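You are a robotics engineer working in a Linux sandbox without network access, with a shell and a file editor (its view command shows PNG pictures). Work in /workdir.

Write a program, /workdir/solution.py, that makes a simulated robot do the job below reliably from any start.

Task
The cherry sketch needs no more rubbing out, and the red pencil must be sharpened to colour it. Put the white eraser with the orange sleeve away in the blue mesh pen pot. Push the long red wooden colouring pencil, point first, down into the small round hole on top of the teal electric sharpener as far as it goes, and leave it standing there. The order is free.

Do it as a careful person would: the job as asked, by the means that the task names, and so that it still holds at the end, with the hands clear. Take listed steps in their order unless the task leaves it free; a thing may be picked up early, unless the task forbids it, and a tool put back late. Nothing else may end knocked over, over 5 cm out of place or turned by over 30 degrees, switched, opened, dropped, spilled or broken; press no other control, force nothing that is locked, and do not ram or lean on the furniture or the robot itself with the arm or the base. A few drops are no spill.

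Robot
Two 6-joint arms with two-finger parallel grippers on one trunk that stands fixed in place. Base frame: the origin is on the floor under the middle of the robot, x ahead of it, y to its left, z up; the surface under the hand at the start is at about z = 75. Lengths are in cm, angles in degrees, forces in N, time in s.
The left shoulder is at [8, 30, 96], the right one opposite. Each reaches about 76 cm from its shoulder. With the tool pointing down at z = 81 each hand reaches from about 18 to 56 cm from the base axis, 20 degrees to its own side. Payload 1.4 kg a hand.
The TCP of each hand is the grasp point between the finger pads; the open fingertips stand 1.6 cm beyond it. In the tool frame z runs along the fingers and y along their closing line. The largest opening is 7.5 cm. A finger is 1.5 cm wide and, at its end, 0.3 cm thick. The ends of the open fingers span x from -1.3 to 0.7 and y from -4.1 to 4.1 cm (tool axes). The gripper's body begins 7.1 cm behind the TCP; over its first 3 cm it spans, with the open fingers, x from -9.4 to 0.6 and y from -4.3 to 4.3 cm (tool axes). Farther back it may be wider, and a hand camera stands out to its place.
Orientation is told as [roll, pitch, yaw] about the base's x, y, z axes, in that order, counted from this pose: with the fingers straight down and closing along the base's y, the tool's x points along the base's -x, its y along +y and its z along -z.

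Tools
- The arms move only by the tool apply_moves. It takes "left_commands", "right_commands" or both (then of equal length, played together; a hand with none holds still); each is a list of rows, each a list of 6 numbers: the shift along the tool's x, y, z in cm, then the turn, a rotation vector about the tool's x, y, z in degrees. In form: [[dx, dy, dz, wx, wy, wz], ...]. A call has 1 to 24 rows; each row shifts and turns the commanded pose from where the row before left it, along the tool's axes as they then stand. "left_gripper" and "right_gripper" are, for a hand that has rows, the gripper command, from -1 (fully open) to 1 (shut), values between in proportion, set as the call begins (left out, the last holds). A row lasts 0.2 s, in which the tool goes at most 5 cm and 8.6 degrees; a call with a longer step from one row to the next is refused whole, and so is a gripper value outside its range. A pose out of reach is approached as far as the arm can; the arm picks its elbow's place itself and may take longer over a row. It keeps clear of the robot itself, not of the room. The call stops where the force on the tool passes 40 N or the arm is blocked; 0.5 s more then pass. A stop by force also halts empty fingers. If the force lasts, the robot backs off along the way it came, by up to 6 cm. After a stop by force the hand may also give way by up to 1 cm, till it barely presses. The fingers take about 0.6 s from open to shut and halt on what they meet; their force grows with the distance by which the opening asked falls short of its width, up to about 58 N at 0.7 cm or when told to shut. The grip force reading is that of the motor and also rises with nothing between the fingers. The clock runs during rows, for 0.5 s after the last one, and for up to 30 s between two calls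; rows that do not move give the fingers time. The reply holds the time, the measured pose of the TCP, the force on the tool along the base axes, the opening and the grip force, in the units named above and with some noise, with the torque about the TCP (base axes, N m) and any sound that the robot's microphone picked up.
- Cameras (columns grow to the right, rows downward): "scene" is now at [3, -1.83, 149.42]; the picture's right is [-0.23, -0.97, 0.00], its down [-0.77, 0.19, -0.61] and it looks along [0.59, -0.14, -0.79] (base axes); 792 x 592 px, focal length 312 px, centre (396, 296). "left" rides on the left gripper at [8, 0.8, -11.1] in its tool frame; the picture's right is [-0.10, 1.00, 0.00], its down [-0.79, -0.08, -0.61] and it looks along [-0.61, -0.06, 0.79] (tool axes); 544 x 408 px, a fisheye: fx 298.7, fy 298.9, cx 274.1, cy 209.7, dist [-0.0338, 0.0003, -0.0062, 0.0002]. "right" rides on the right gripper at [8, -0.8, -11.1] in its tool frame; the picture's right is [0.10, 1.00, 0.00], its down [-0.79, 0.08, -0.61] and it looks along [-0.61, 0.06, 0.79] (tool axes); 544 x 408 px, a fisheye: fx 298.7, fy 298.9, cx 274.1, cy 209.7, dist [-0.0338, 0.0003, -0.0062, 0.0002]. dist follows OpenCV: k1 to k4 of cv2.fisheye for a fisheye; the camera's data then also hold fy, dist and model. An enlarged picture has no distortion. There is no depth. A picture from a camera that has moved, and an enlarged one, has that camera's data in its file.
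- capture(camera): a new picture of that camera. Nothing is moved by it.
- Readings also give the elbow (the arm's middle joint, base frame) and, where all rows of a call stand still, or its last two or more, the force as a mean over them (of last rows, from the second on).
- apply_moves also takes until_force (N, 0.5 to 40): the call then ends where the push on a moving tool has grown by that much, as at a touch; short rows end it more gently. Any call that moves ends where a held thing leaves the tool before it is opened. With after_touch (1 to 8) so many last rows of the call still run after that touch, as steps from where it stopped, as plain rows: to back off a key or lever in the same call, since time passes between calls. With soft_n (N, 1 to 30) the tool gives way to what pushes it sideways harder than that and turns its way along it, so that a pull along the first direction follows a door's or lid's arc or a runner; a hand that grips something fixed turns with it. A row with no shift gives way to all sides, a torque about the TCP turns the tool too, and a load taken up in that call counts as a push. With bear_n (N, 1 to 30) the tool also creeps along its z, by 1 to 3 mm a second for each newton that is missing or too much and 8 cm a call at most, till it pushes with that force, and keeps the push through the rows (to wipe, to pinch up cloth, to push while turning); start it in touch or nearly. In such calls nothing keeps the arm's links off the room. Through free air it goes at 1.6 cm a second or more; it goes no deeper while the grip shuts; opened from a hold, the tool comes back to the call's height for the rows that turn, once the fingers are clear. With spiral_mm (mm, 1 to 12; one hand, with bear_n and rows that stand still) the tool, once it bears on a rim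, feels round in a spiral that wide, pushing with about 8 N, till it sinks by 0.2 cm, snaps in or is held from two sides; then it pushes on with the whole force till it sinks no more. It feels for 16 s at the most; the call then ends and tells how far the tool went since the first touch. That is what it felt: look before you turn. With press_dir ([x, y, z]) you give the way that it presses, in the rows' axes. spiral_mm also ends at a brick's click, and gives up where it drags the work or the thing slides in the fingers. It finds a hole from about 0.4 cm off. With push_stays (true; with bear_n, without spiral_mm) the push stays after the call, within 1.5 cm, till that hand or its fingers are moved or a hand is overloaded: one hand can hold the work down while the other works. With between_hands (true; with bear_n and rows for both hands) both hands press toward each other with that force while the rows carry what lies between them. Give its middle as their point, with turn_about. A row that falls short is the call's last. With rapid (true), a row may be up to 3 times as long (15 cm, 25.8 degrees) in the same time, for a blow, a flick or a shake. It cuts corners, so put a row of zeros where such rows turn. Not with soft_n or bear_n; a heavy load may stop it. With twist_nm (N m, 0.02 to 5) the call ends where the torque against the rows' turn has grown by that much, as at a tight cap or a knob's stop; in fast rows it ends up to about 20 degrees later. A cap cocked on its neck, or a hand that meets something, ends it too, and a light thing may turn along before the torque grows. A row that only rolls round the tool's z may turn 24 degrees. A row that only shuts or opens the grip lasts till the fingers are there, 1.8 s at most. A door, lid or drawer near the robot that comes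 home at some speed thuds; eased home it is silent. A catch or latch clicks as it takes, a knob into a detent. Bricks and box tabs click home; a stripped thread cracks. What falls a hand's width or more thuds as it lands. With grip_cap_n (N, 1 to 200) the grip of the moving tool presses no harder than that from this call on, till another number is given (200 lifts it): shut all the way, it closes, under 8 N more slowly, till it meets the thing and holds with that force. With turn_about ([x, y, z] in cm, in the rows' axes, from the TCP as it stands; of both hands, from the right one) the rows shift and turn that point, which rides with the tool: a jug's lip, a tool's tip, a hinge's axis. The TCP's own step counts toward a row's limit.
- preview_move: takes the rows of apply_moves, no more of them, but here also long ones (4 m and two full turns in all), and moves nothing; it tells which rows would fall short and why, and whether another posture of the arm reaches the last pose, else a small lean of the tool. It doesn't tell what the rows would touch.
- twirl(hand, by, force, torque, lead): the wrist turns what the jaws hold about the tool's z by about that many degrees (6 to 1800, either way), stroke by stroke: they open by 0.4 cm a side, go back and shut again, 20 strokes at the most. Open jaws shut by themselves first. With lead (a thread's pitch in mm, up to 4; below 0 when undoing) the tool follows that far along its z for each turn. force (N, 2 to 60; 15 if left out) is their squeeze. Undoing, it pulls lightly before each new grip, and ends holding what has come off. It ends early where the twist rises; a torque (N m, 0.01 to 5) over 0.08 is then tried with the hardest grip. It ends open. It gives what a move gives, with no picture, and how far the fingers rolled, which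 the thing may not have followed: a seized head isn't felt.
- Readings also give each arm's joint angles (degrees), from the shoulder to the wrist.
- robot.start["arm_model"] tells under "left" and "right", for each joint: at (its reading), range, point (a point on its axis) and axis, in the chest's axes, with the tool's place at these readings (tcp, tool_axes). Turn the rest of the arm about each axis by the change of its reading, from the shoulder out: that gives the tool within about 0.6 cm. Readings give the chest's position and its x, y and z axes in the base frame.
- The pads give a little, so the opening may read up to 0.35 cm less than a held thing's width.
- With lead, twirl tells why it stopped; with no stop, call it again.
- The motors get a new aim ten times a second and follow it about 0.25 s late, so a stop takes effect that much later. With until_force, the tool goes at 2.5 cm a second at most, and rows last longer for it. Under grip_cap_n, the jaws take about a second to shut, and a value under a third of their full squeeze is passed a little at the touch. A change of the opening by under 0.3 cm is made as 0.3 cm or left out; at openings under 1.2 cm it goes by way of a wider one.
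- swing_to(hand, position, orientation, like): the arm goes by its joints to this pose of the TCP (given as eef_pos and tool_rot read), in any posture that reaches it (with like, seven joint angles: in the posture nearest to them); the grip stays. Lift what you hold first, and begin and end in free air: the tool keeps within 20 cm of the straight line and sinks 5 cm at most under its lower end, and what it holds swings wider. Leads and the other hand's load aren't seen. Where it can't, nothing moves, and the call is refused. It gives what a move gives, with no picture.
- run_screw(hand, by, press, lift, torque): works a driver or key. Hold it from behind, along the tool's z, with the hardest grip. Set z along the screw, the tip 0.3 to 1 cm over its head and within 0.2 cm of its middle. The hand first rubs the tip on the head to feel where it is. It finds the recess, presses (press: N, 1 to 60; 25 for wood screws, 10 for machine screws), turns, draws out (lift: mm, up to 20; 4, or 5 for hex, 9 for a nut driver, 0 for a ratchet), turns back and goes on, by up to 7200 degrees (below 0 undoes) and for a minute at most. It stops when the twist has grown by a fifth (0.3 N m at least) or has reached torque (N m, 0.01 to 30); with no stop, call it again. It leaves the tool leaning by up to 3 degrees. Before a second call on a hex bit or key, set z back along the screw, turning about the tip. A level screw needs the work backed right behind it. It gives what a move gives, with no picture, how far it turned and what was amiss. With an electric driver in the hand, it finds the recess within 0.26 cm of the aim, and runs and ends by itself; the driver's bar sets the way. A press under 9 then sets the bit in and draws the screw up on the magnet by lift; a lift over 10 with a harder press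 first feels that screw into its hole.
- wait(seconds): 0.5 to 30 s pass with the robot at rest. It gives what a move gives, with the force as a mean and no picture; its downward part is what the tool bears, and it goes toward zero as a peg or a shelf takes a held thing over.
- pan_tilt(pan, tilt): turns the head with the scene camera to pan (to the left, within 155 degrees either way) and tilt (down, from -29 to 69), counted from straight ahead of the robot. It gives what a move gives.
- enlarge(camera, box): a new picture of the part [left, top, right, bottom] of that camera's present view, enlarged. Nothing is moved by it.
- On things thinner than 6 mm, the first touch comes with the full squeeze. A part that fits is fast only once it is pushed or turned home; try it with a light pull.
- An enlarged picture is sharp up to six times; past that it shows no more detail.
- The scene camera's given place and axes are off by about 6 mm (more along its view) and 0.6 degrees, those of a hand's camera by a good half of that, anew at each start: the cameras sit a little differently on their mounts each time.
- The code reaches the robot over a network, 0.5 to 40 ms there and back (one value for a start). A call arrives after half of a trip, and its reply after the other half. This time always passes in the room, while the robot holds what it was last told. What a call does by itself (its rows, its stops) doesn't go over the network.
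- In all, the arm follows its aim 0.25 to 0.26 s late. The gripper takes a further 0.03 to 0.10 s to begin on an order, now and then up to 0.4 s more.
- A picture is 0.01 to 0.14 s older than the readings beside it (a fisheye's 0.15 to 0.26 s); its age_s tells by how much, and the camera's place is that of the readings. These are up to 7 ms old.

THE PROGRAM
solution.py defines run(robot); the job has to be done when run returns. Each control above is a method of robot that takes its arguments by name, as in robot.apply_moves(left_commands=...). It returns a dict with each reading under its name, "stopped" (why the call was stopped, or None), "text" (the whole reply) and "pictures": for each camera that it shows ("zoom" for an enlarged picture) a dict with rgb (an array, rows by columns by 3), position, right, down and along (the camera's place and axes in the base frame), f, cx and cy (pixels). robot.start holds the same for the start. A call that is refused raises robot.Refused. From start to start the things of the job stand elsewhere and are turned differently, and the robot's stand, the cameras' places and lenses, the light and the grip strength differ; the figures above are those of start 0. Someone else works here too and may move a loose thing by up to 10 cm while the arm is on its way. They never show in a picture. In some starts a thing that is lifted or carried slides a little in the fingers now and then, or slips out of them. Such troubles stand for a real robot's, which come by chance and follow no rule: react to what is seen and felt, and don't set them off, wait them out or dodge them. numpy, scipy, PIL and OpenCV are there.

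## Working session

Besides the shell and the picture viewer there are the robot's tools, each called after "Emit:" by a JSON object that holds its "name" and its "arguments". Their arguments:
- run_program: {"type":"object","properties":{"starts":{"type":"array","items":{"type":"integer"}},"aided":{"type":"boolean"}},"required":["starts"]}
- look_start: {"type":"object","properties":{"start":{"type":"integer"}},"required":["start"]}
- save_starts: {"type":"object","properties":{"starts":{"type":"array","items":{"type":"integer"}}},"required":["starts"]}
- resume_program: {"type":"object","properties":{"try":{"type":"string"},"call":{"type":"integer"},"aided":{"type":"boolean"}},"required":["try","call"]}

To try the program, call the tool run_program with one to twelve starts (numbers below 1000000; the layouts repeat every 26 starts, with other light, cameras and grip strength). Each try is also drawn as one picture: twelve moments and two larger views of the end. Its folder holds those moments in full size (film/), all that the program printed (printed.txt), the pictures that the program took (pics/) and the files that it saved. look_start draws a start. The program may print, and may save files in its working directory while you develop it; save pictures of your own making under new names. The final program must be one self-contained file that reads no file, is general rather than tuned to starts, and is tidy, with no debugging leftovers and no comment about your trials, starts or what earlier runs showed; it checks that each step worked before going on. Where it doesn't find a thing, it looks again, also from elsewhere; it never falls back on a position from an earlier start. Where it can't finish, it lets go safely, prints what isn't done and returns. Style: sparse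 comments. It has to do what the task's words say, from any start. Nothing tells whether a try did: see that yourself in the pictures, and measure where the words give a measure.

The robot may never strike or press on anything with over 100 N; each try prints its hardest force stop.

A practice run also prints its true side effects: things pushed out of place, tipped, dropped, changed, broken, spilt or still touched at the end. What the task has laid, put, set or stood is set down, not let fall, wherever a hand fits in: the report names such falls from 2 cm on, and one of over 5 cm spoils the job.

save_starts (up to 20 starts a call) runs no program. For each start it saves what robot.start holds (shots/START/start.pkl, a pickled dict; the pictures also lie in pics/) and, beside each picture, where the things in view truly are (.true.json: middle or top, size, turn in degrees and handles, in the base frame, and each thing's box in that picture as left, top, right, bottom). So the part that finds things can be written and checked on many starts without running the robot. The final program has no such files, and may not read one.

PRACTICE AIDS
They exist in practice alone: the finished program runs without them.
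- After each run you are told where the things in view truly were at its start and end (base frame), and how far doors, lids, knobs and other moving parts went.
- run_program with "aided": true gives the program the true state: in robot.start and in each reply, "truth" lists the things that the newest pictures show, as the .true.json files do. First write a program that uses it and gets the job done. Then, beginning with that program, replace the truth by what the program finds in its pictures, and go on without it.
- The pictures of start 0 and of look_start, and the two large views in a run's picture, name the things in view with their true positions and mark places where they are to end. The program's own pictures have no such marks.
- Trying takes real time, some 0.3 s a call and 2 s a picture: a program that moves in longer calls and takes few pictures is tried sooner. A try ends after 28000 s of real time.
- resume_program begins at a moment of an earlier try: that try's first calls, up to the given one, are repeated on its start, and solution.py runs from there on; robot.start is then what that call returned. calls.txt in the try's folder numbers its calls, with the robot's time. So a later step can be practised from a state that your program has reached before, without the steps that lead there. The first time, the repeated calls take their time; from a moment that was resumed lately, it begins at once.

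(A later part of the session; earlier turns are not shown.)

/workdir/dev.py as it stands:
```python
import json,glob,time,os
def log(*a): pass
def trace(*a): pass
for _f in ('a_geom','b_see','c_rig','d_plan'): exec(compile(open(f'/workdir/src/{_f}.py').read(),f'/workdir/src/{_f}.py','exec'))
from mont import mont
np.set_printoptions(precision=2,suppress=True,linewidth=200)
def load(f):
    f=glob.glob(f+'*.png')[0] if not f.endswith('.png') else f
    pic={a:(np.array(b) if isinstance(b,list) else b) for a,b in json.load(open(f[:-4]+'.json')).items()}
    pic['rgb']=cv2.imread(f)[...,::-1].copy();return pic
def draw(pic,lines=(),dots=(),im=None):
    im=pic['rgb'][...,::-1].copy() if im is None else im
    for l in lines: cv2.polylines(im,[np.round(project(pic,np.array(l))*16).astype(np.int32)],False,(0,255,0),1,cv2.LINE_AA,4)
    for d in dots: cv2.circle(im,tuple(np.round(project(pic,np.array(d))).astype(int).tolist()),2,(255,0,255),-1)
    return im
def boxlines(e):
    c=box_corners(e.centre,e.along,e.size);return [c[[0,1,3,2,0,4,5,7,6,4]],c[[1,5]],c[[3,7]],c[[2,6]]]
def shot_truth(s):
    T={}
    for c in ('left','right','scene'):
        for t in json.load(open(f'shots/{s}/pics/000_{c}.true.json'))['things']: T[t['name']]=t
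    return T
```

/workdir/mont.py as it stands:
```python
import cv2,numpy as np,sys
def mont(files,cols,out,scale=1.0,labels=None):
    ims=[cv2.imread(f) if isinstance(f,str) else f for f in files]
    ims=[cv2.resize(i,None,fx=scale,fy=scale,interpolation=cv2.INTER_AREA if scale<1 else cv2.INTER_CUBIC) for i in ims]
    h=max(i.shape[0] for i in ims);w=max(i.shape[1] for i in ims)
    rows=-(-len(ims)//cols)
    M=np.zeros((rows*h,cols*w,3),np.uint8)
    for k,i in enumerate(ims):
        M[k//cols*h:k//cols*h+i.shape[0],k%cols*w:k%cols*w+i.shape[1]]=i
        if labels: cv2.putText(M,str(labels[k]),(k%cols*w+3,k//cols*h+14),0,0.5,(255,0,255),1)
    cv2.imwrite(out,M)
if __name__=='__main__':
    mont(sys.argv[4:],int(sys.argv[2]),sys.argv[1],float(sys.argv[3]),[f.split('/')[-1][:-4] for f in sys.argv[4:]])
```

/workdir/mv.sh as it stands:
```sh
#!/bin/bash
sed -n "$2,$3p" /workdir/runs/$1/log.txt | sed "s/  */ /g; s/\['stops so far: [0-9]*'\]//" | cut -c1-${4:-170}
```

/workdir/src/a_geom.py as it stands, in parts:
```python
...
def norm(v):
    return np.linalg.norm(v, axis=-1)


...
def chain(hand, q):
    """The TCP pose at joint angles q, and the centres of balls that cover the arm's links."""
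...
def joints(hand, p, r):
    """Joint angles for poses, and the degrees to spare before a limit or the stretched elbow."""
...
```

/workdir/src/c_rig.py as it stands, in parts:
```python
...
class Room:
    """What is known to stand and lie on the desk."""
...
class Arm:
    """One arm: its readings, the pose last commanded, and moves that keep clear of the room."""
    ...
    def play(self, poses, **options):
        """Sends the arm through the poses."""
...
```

Emit:
{"name": "resume_program", "arguments": {"try": "010_start44", "call": 3}}

```text
start 44: the program ran to its end; ended at 144 s after 66 calls; force stops 0; side effects: none; picture: runs/012_start44/film.png
truly, at the start (base frame, cm): eraser middle [51.4, -9.1, 75.6], turned -57.0 degrees; pen pot middle [50.9, -22.2, 79.9], turned -122.0 degrees; blunt colouring pencil middle [48.4, 3.0, 75.4], turned -90.0 degrees; sharpener's mouth top [49.7, 13.2, 83.0], turned 52.0 degrees; electric pencil sharpener middle [48.3, 14.3, 80.9], turned 52.0 degrees; shavings tray middle [50.8, 12.4, 77.7], turned 52.0 degrees; felt pen cap middle [66.1, -20.1, 75.6], turned -3.0 degrees; wine felt pen cap middle [67.5, -20.3, 75.6], turned 87.0 degrees; felt pen cap middle [68.9, -20.2, 75.6], turned -3.0 degrees; felt pen middle [66.4, -14.4, 75.6], turned -3.0 degrees; felt pen cap middle [70.2, -20.1, 75.6], turned -3.0 degrees; wine felt pen middle [67.8, -14.5, 75.6], turned 87.0 degrees; felt pen cap middle [71.8, -20.3, 75.6], turned -3.0 degrees; felt pen middle [69.2, -14.4, 75.6], turned -3.0 degrees; lime felt pen cap middle [73.1, -20.4, 75.6], turned -4.0 degrees; pencil sketch of cherries middle [73.5, 23.5, 75.0], its own corners [[62.5, 30.1, 75.0], [63.5, 15.4, 75.0], [84.5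, 16.9, 75.0], [83.5, 31.6, 75.0]], 100% lying open
truly, at the end (base frame, cm): eraser middle [51.4, -9.1, 75.6], turned -57.0 degrees; pen pot middle [50.9, -22.2, 79.9], turned -122.0 degrees; blunt colouring pencil middle [48.4, 3.0, 75.4], turned -90.0 degrees; sharpener's mouth top [49.7, 13.2, 83.0], turned 52.0 degrees; felt pen cap middle [66.1, -20.1, 75.6], turned -3.0 degrees; wine felt pen cap middle [67.5, -20.3, 75.6], turned 87.0 degrees; felt pen cap middle [68.9, -20.2, 75.6], turned -3.0 degrees; felt pen cap middle [70.2, -20.1, 75.6], turned -3.0 degrees; felt pen cap middle [71.8, -20.3, 75.6], turned -3.0 degrees; lime felt pen cap middle [73.1, -20.4, 75.6], turned -4.0 degrees; felt pen middle [66.4, -14.4, 75.6], turned -3.0 degrees; forest felt pen cap middle [75.8, -20.4, 75.6], turned -4.0 degrees; wine felt pen middle [67.8, -14.5, 75.6], turned 87.0 degrees; felt pen middle [69.2, -14.4, 75.6], turned -3.0 degrees; begun strawberry drawing middle [77.1, -37.6, 75.0], its own corners [[67.0, -22.5, 75.0], [66.3, -52.1, 75.0], [87.2, -52.7, 75.0], [88.0, -23.0, 75.0]], 100% lying open; sky felt pen cap middle [77.2, -20.2, 75.6], turned -4.0 degrees
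30 60 0 0  | 60: -1.1 -0.4 0.5 T-0.02 | 72: -1.0 -0.6 -0.1 T-0.05 | 78: -1.0 -0.6 -0.1 T-0.04 | 84: -1.0 -0.5 -0.9 T-0.13 | 60: -1.0 -0.4 0.5 T0.00
30 60 -10 -50  | 60: -0.8 -0.3 0.3 T0.02 | 72: -0.7 -0.6 -0.4 T-0.02 | 78: -0.7 -0.4 -0.2 T-0.03 | 84: -0.7 -0.4 -0.8 T-0.11 | 60: -0.8 -0.5 0.5 T0.02
30 60 -10 -98  | 60: -0.8 -0.7 0.7 T0.01 | 72: -0.7 -0.2 -0.1 T-0.04 | 78: -0.7 -0.4 -0.2 T0.03 | 84: -0.7 -0.4 -0.8 T-0.14 | 60: -0.7 0.0 0.3 T0.06
30 60 10 98  | 60: -0.8 -0.2 0.1 T-0.11 | 72: -0.8 -0.1 -0.2 T-0.07 | 78: -0.8 -0.1 0.2 T-0.03 | 84: -0.8 -0.1 -1.1 T-0.10 | 60: -0.8 -0.3 0.3 T-0.06
30 60 -35 -66  | 60: -0.7 0.0 -0.1 T-0.04 | 72: -0.8 0.0 0.1 T-0.05 | 78: -0.8 0.0 0.2 T-0.05 | 84: -0.8 -0.2 -0.3 T0.00 | 60: -0.9 -0.4 0.3 T0.13
30 60 0 0  | 60: -1.0 -0.4 0.2 T0.02 | 72: -1.0 -0.3 0.1 T-0.03 | 78: -1.0 -0.3 0.2 T-0.03 | 84: -1.0 -0.3 -0.8 T-0.14 | 60: -0.9 -0.5 1.0 T-0.01
50 40 0 0  | 60: -1.4 0.6 -0.1 T-0.12 | 72: -0.9 -0.1 0.2 T-0.05 | 78: -0.7 -0.3 -0.1 T-0.01 | 84: -0.9 -0.4 -5.3 T-0.69 | 60: -0.6 -1.6 1.1 T-0.03
50 40 -10 -50  | 60: -0.5 -0.1 0.0 T0.09 | 72: -0.9 -0.9 0.5 T-0.04 | 78: -0.7 -1.5 0.1 T-0.01 | 84: -0.3 -1.2 -5.2 T-0.67 | 60: -0.6 -0.8 0.7 T-0.04
50 40 -10 -98  | 60: -0.3 -1.0 0.4 T0.08 | 72: -0.5 -1.0 0.2 T-0.04 | 78: -0.5 -1.7 -0.2 T-0.19 | 84: -0.3 -0.6 -5.3 T-0.81 | 60: -0.5 -1.2 1.2 T0.00
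50 40 10 98  | 60: -0.4 -1.6 1.0 T-0.01 | 72: -0.1 -1.7 0.6 T0.04 | 78: -0.2 -1.3 -0.3 T-0.12 | 84: -0.3 -1.2 -5.7 T-0.75 | 60: -0.2 -0.8 0.6 T0.05
50 40 -35 -66  | 60: -0.4 -0.5 0.3 T-0.04 | 72: -0.3 -0.9 0.0 T0.01 | 78: -0.4 -0.5 0.4 T-0.06 | 84: -0.4 -0.8 -4.7 T-0.71 | 60: -0.6 -1.2 1.0 T0.00
50 40 0 0  | 60: -0.6 -0.5 0.2 T-0.09 | 72: -0.7 -1.0 0.5 T0.01 | 78: -0.3 0.2 0.0 T-0.02 | 84: -0.4 -0.6 -5.3 T-0.77 | 60: -0.2 -1.0 1.0 T0.06
```

```bash
cd /workdir && cat src/a_geom.py src/b_see.py src/c_rig.py src/dbg.py > solution.py; cat >> solution.py <<'E'
def run(robot):
    rd=dict(robot.start);room=Room();L,R=Arm(robot,rd,room,'left'),Arm(robot,rd,room,'right');L.partner,R.partner=R,L
    def go(q):
        q0=joints('right',*R.aim)[0];n=int(np.abs(q-q0).max()/3)+2
        p,r,_=chain('right',np.linspace(q0,q,n)[1:]);R.play([*zip(p,r),(p[-1],r[-1])])
        j=np.array(rd['right_joint angles'])[[0,1,3,4,5,6]]-[0,0,0,0,90,0]
        return j,('!' if 'out of reach' in rd['text'] else '')
    go(np.array([-85,20,60,60,0,0.]))
    for lift in (10,30,50,70):
        o=''
        for elbow in (28,36,48,65,90):
            try:
                go(np.array([-85,lift,elbow,60,0,0],float))
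                j,m=go(np.array([-85,lift,elbow,86,0,0],float));o+=' | %.0f %.0f: %.1f%s'%(j[1],j[2],j[3],m)
            except Trouble as t: o+=' STOP'
        print(o)
    for q in ([-85,50,70,-70,0,0],[-85,50,70,-84,0,0],[-85,60,40,-84,0,0],[-85,40,70,20,70,0],[-85,40,70,20,-70,0],[-85,40,70,20,0,112],[-85,40,70,20,0,-112]):
        try: print(q,*go(np.array(q,float)))
        except Trouble as t: print(q,t)
E
```

```text
(no output)
```

Emit:
{"name": "resume_program", "arguments": {"try": "010_start44", "call": 3}}

```text
start 44: the program ran to its end; ended at 184 s after 57 calls; force stops 0; side effects: none; picture: runs/013_start44/film.png
truly, at the start (base frame, cm): eraser middle [51.4, -9.1, 75.6], turned -57.0 degrees; pen pot middle [50.9, -22.2, 79.9], turned -122.0 degrees; blunt colouring pencil middle [48.4, 3.0, 75.4], turned -90.0 degrees; sharpener's mouth top [49.7, 13.2, 83.0], turned 52.0 degrees; electric pencil sharpener middle [48.3, 14.3, 80.9], turned 52.0 degrees; shavings tray middle [50.8, 12.4, 77.7], turned 52.0 degrees; felt pen cap middle [66.1, -20.1, 75.6], turned -3.0 degrees; wine felt pen cap middle [67.5, -20.3, 75.6], turned 87.0 degrees; felt pen cap middle [68.9, -20.2, 75.6], turned -3.0 degrees; felt pen middle [66.4, -14.4, 75.6], turned -3.0 degrees; felt pen cap middle [70.2, -20.1, 75.6], turned -3.0 degrees; wine felt pen middle [67.8, -14.5, 75.6], turned 87.0 degrees; felt pen cap middle [71.8, -20.3, 75.6], turned -3.0 degrees; felt pen middle [69.2, -14.4, 75.6], turned -3.0 degrees; lime felt pen cap middle [73.1, -20.4, 75.6], turned -4.0 degrees; pencil sketch of cherries middle [73.5, 23.5, 75.0], its own corners [[62.5, 30.1, 75.0], [63.5, 15.4, 75.0], [84.5, 16.9, 75.0], [83.5, 31.6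, 75.0]], 100% lying open
truly, at the end (base frame, cm): eraser middle [51.4, -9.1, 75.6], turned -57.0 degrees; pen pot middle [50.9, -22.2, 79.9], turned -122.0 degrees; blunt colouring pencil middle [48.4, 3.0, 75.4], turned -90.0 degrees; sharpener's mouth top [49.7, 13.2, 83.0], turned 52.0 degrees; electric pencil sharpener middle [48.3, 14.3, 80.9], turned 52.0 degrees
 | 9 30: 84.7 | 10 36: 85.7 | 10 48: 86.1 | 10 66: 85.3 | 10 90: 85.6
 | 29 30: 84.3 | 29 38: 84.5 | 29 50: 84.7 | 30 66: 84.8 | 30 91: 84.9
 | 48 34: 82.8 | 49 39: 84.0 | 49 50: 84.4 | 49 66: 84.8 | 50 91: 84.6
 | 68 35: 81.9 | 68 41: 82.5 | 69 50: 83.8 | 70 67: 84.3 | 70 91: 84.3
[-85, 50, 70, -70, 0, 0] [-85.   50.1  73.  -71.1   0.6   1.1] 
[-85, 50, 70, -84, 0, 0] [-85.   49.9  72.8 -85.1   0.8   0.9] 
[-85, 60, 40, -84, 0, 0] [-85.   57.1  45.7 -86.7   1.2   0.6] 
[-85, 40, 70, 20, 70, 0] [-85.3  39.9  72.   19.6  68.7   1.3] 
[-85, 40, 70, 20, -70, 0] [-85.3  39.6  72.9  17.3 -70.2   0.9] 
[-85, 40, 70, 20, 0, 112] [-85.3  38.6  72.8  18.2  -1.2 112.1] 
[-85, 40, 70, 20, 0, -112] [ -85.3   38.7   72.4   18.4   -0.9 -111.4]
```

```bash
cd /workdir && cat src/a_geom.py src/b_see.py src/c_rig.py src/dbg.py > solution.py; cat >> solution.py <<'E'
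def run(robot):
    rd=dict(robot.start);room=Room();L,R=Arm(robot,rd,room,'left'),Arm(robot,rd,room,'right');L.partner,R.partner=R,L
    def go(q,A):
        q0=joints(A.name,*A.aim)[0];n=int(np.abs(q-q0).max()/3)+2
        p,r,_=chain(A.name,np.linspace(q0,q,n)[1:]);A.play([*zip(p,r),(p[-1],r[-1])])
        j=np.array(rd[A.name+'_joint angles'])[[0,1,3,4,5,6]]-[0,0,0,0,90,0]
        return ' | %.1f %.1f %.1f T%.2f%s'%(*j[1:4],norm(rd[A.name+'_wrist_torque']),('!' if 'out of reach' in rd['text'] else ''))
    for A,yaw,lift,elbow in ((R,0,50,40),(R,-25,50,40),(R,-50,50,40),(R,-85,50,40),(R,0,30,40),(R,0,40,40),(R,0,55,50),(L,0,45,40)):
        o=''
        for pitch in (60,78,84,60):
            try: o+=go(np.array([yaw,lift,elbow,pitch,0,0],float),A)
            except Trouble as t: o+=' STOP'
        print(A.name,yaw,o)
E
```

```text
(no output)
```

Emit:
{"name": "resume_program", "arguments": {"try": "010_start44", "call": 3}}

```text
start 44: the program ran to its end; ended at 80 s after 33 calls; force stops 0; side effects: none; picture: runs/014_start44/film.png
truly, at the start (base frame, cm): eraser middle [51.4, -9.1, 75.6], turned -57.0 degrees; pen pot middle [50.9, -22.2, 79.9], turned -122.0 degrees; blunt colouring pencil middle [48.4, 3.0, 75.4], turned -90.0 degrees; sharpener's mouth top [49.7, 13.2, 83.0], turned 52.0 degrees; electric pencil sharpener middle [48.3, 14.3, 80.9], turned 52.0 degrees; shavings tray middle [50.8, 12.4, 77.7], turned 52.0 degrees; felt pen cap middle [66.1, -20.1, 75.6], turned -3.0 degrees; wine felt pen cap middle [67.5, -20.3, 75.6], turned 87.0 degrees; felt pen cap middle [68.9, -20.2, 75.6], turned -3.0 degrees; felt pen middle [66.4, -14.4, 75.6], turned -3.0 degrees; felt pen cap middle [70.2, -20.1,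 75.6], turned -3.0 degrees; wine felt pen middle [67.8, -14.5, 75.6], turned 87.0 degrees; felt pen cap middle [71.8, -20.3, 75.6], turned -3.0 degrees; felt pen middle [69.2, -14.4, 75.6], turned -3.0 degrees; lime felt pen cap middle [73.1, -20.4, 75.6], turned -4.0 degrees; pencil sketch of cherries middle [73.5, 23.5, 75.0], its own corners [[62.5, 30.1, 75.0], [63.5, 15.4, 75.0], [84.5, 16.9, 75.0], [83.5, 31.6, 75.0]], 100% lying open
truly, at the end (base frame, cm): eraser middle [51.4, -9.1, 75.6], turned -57.0 degrees; pen pot middle [50.9, -22.2, 79.9], turned -122.0 degrees; blunt colouring pencil middle [48.4, 3.0, 75.4], turned -90.0 degrees; sharpener's mouth top [49.7, 13.2, 83.0], turned 52.0 degrees; felt pen cap middle [66.1, -20.1, 75.6], turned -3.0 degrees; wine felt pen cap middle [67.5, -20.3, 75.6], turned 87.0 degrees; felt pen cap middle [68.9, -20.2, 75.6], turned -3.0 degrees; felt pen cap middle [70.2, -20.1, 75.6], turned -3.0 degrees; felt pen cap middle [71.8, -20.3, 75.6], turned -3.0 degrees; lime felt pen cap middle [73.1, -20.4, 75.6], turned -4.0 degrees; felt pen middle [66.4, -14.4, 75.6], turned -3.0 degrees; wine felt pen middle [67.8, -14.5, 75.6], turned 87.0 degrees; felt pen middle [69.2, -14.4, 75.6], turned -3.0 degrees; forest felt pen cap middle [75.8, -20.4, 75.6], turned -4.0 degrees; felt pen middle [70.6, -14.4, 75.6], turned -3.0 degrees; begun strawberry drawing middle [77.1, -37.6, 75.0], its own corners [[67.0, -22.5, 75.0], [66.3, -52.1, 75.0], [87.2, -52.7, 75.0], [88.0, -23.0, 75.0]], 100% lying open
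right 0  | 49.5 38.7 60.9 T0.10 | 49.7 39.1 78.0 T0.09 | 49.6 39.4 78.8 T0.63 | 49.4 39.8 60.3 T0.12
right -25  | 50.4 39.2 60.6 T0.08 | 49.3 40.4 77.4 T0.07 | 49.6 39.2 80.3 T0.48 | 49.3 40.3 60.2 T0.09
right -50  | 50.1 40.9 59.3 T0.04 | 49.5 41.5 76.8 T0.07 | 49.3 40.8 83.0 T0.11 | 48.9 41.2 59.8 T0.07
right -85  | 49.4 42.8 58.7 T0.03 | 49.4 42.2 76.2 T0.04 | 49.5 41.7 83.2 T0.05 | 49.2 42.6 58.8 T0.05
right 0  | 29.5 40.5 59.7 T0.10 | 29.0 40.3 77.4 T0.07 | 29.4 40.7 81.7 T0.16 | 29.0 39.6 59.9 T0.08
right 0  | 38.3 40.8 58.9 T0.08 | 39.4 40.1 77.5 T0.05 | 39.4 40.2 80.1 T0.46 | 39.6 39.5 60.2 T0.05
right 0  | 53.8 49.8 59.5 T0.05 | 54.4 49.2 77.7 T0.04 | 54.5 48.7 79.7 T0.61 | 54.7 48.9 60.3 T0.05
left 0  | 44.4 39.2 60.0 T0.08 | 44.8 39.6 78.2 T0.10 | 45.0 39.2 84.0 T0.07 | 45.0 39.0 60.6 T0.06
```

```bash
cd /workdir && n=$(grep -n 'force on the tool' runs/010_start43/log.txt | head -1 | cut -d: -f1); ./mv.sh 010_start43 $((n-17)) $((n+1)) 130; echo; grep -n 'offered\|upright\|TROUBLE\|sight pencil' runs/010_start46/log.txt | sed 's/  */ /g' | cut -c1-150 | sed -n 1,22p; n=$(grep -n 'sight offered' runs/010_start46/log.txt | head -1 | cut -d: -f1); ./mv.sh 010_start46 $((n-5)) $((n-1))
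```

```text
 mv r 117.60 at [47.64 -3.96 76.04] err [-1.32 -0.18 -5.94] 2.00 F [-5.8, -3.6, 2.7] w 3.60  
 mv r 118.50 at [47.59 -3.85 76.04] err [-1.52 -0.25 -5.91] 2.40 F [-8.7, -5.7, 2.3] w 3.60  
 mv r 119.50 at [47.64 -3.91 76.06] err [-1.57 -0.34 -5.86] 2.60 F [-5.3, -3.4, 1.7] w 3.60  
 mv r 120.40 at [47.63 -3.89 76.07] err [-1.60 -0.36 -5.84] 2.80 F [-6.2, -3.2, 1.6] w 3.60  
 sight pencil ([47.03 -3.53 75.40 55.38 -3.59 75.40] 0.60 7.40 [1.00 0.88])
 mv r 121.80 at [47.86 -3.76 76.17] err [-2.91 -0.58 -5.24] 5.40 F [-7.9, -4.4, 4.7] w 3.60  
 mv r 122.90 at [47.78 -3.82 76.14] err [-2.84 -0.57 -2.64] 5.40 F [-3.5, -0.3, 14.6] w 3.60  
 mv r 123.80 at [47.89 -3.77 76.19] err [-3.45 -0.66 -2.00] 6.50 F [-11.0, -4.6, 16.6] w 3.56  
 mv r 125.00 at [47.90 -3.75 76.17] err [-3.44 -0.64 -1.32] 6.60 F [-14.9, -8.0, 19.9] w 3.56  
 mv r 126.10 at [47.87 -3.77 76.18] err [-3.47 -0.65 -0.61] 6.60 F [-11.8, -6.4, 20.5] w 3.56  
 mv r 127.50 at [47.87 -3.76 76.18] err [-3.48 -0.64 0.09] 6.90 F [-15.6, -8.3, 23.0] w 3.56  
 mv r 128.60 at [47.87 -3.77 76.18] err [-3.49 -0.64 0.79] 7.00 F [-9.5, -6.5, 26.2] w 3.56  
 mv r 129.80 at [47.89 -3.75 76.18] err [-3.48 -0.62 1.49] 7.10 F [-13.1, -6.6, 29.1] w 3.53  
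 mv r 130.90 at [47.89 -3.75 76.17] err [-3.48 -0.61 2.18] 7.20 F [-15.3, -8.3, 31.1] w 3.53  
 mv r 131.90 at [47.89 -3.76 76.19] err [-3.48 -0.62 0.82] 7.20 F [-8.6, -4.5, 26.3] w 3.53  
 lower: off 0.17
TRUE blunt co [54.00 -2.00 75.60] 91 moved 0.6 132.90 [48.68 -3.46 76.28]
 mv r 132.90 at [48.68 -3.46 76.28] err [0.00 0.00 0.00] 0.00 F [4.2, 2.6, 1.0] w 0.68 stopped in row 2 (right hand): the force on
TROUBLE the right arm was stopped: stopped in row 2 (right hand): the force on the tool passed its limit at 40 N (the readings are

80: sight pencil ([47.15 4.94 75.40 60.05 4.64 75.40] 0.60 10.95 [1.00 0.88])
83: sight pencil ([46.89 4.61 75.40 63.93 4.08 75.40] 0.65 13.90 [1.00 1.00])
86: sight pencil ([47.00 4.33 75.40 64.55 3.79 75.40] 0.65 12.05 [1.00 1.00])
100: sight pencil ([46.36 4.33 75.40 62.66 3.87 75.40] 0.60 9.65 [1.00 1.00])
116: sight offered ([58.41 -10.29 78.53 55.55 -0.50 84.85] 0.65 7.55 [1.00 0.00]) 3.31 8.31 1.28
119:TROUBLE the pencil has slid too far in the fingers
145: sight pencil ([46.00 -1.48 75.40 62.50 -1.36 75.40] 0.55 15.25 [1.00 0.03])
148: sight pencil ([45.73 -1.61 75.40 62.33 -1.51 75.40] 0.60 13.25 [1.00 1.00])
155: sight pencil ([45.61 -1.98 75.40 63.01 -1.84 75.40] 0.65 11.80 [1.00 1.00])
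170: sight offered ([57.93 -11.03 77.17 55.32 -1.10 83.38] 0.65 8.20 [0.71 -0.29]) 2.94 7.51 1.28
173:TROUBLE the pencil has slid too far in the fingers
198: sight pencil ([45.46 -6.67 75.40 61.96 -6.51 75.40] 0.55 13.40 [1.00 1.00])
201: sight pencil ([45.17 -6.79 75.40 61.67 -6.70 75.40] 0.60 13.30 [1.00 1.00])
204: sight pencil ([45.09 -6.99 75.40 61.93 -6.84 75.40] 0.65 12.55 [1.00 1.00])
220: sight offered ([58.10 -11.24 77.48 54.59 1.54 86.09] 0.70 13.20 [1.00 -0.50]) 2.85 11.05 0.97
223: sight offered ([57.47 -10.85 77.87 54.16 1.26 85.99] 0.65 12.90 [0.75 -0.50]) 0.02 10.79 1.03
233: upright [56.69 15.13 86.80] [3.02 -0.66 149.22] [2.94 0.07 149.22] 0.00 ([56.54 16.12 91.42 56.58 15.97 99.82] 0.75 8.35 [1.00 0.00])
234:TROUBLE the sharpener's mouth is not in sight
266: sight pencil ([42.27 -12.41 75.40 46.72 3.28 75.40] 0.65 16.20 [1.00 -0.43])
269: sight pencil ([41.99 -12.48 75.40 46.44 3.25 75.40] 0.65 16.30 [0.14 -0.50])
272: sight pencil ([41.90 -12.63 75.40 46.35 3.21 75.40] 0.65 16.45 [0.00 -0.45])
287: upright [56.68 15.13 86.80] [3.02 -0.66 149.22] [2.57 0.38 149.22] 0.00 ([55.94 17.17 91.98 55.98 17.03 105.03] 0.70 11.05 [1.00 0.00])
 mv r 106.30 at [47.82 3.73 80.94] err [-0.27 -0.51 -1.14] 1.30 F [0.3, -0.6, -1.0] w 0.68 true [52.9, 2.5, 78.7] -90.0 89 inhand [ 0.21 -1.07 0.84]
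 mv l 109.50 at [36.38 46.23 93.91] err [-0.22 -0.04 -0.10] 0.60 F [2.8, 0.8, 0.0] w 4.50 
 mv r 115.00 at [55.50 -7.70 84.92] err [0.02 -0.04 0.51] 0.90 F [-5.0, -0.4, -0.5] w 0.68 true [55.9, -2.8, 84.2] -2.0 108 inhand [0.99 0.01 0.69]
 mv r 116.70 at [56.94 -9.82 84.31] err [-0.01 0.05 0.69] 1.00 F [-2.4, 0.7, 1.4] w 0.68 true [56.1, -4.7, 84.5] 11.0 119 inhand [0.81 0.1 0.83]
 mv l 122.30 at [49.09 -2.67 88.05] err [0.15 -0.22 0.68] 0.30 F [-0.1, -0.8, 2.5] w 4.50 
```

```bash
cd /workdir && cat > t9.py <<'E'
from dev import *
import re,sys
out=[]
for run in sys.argv[1:]:
    L=open(f'runs/{run}/log.txt').read().split('\n')
    for i,l in enumerate(L):
        if 'mouth is not in sight' in l:
            t=[float(x.split()[2]) for x in L[:i] if x.startswith('     mv')][-1]
            calls=[c.split() for c in open(f'runs/{run}/calls.txt')]
            k=[int(c[0]) for c in calls if c[3]=='apply_moves' and abs(float(c[1])-t)<0.06][-1]
            fs=[f for f in sorted(glob.glob(f'runs/{run}/pics/*.png')) if k<int(f.split('/')[-1][:3])<=k+3]
            print(run,k,fs,L[i-1][:80]);out+=[cv2.resize(cv2.imread(f),None,fx=400/cv2.imread(f).shape[0],fy=400/cv2.imread(f).shape[0]) for f in fs]
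mont(out,6,'v/a.png',1)
E
python3 t9.py 010_start44 010_start46 010_start47
```

```text
010_start44 361 ['runs/010_start44/pics/362_right.png', 'runs/010_start44/pics/364_right.png']   upright [49.27 13.32 86.80] [3.04 -0.67 149.23] [3.42 1.89 149.43] 0.73 ([47.7
010_start46 193 ['runs/010_start46/pics/196_right.png']   upright [56.69 15.13 86.80] [3.02 -0.66 149.22] [2.94 0.07 149.22] 0.00 ([56.5
010_start47 146 []      mv l 190.10 at [36.91 46.38 93.76] err [0.31 0.11 -0.25] 0.90 F [4.0, 1.5, 
```

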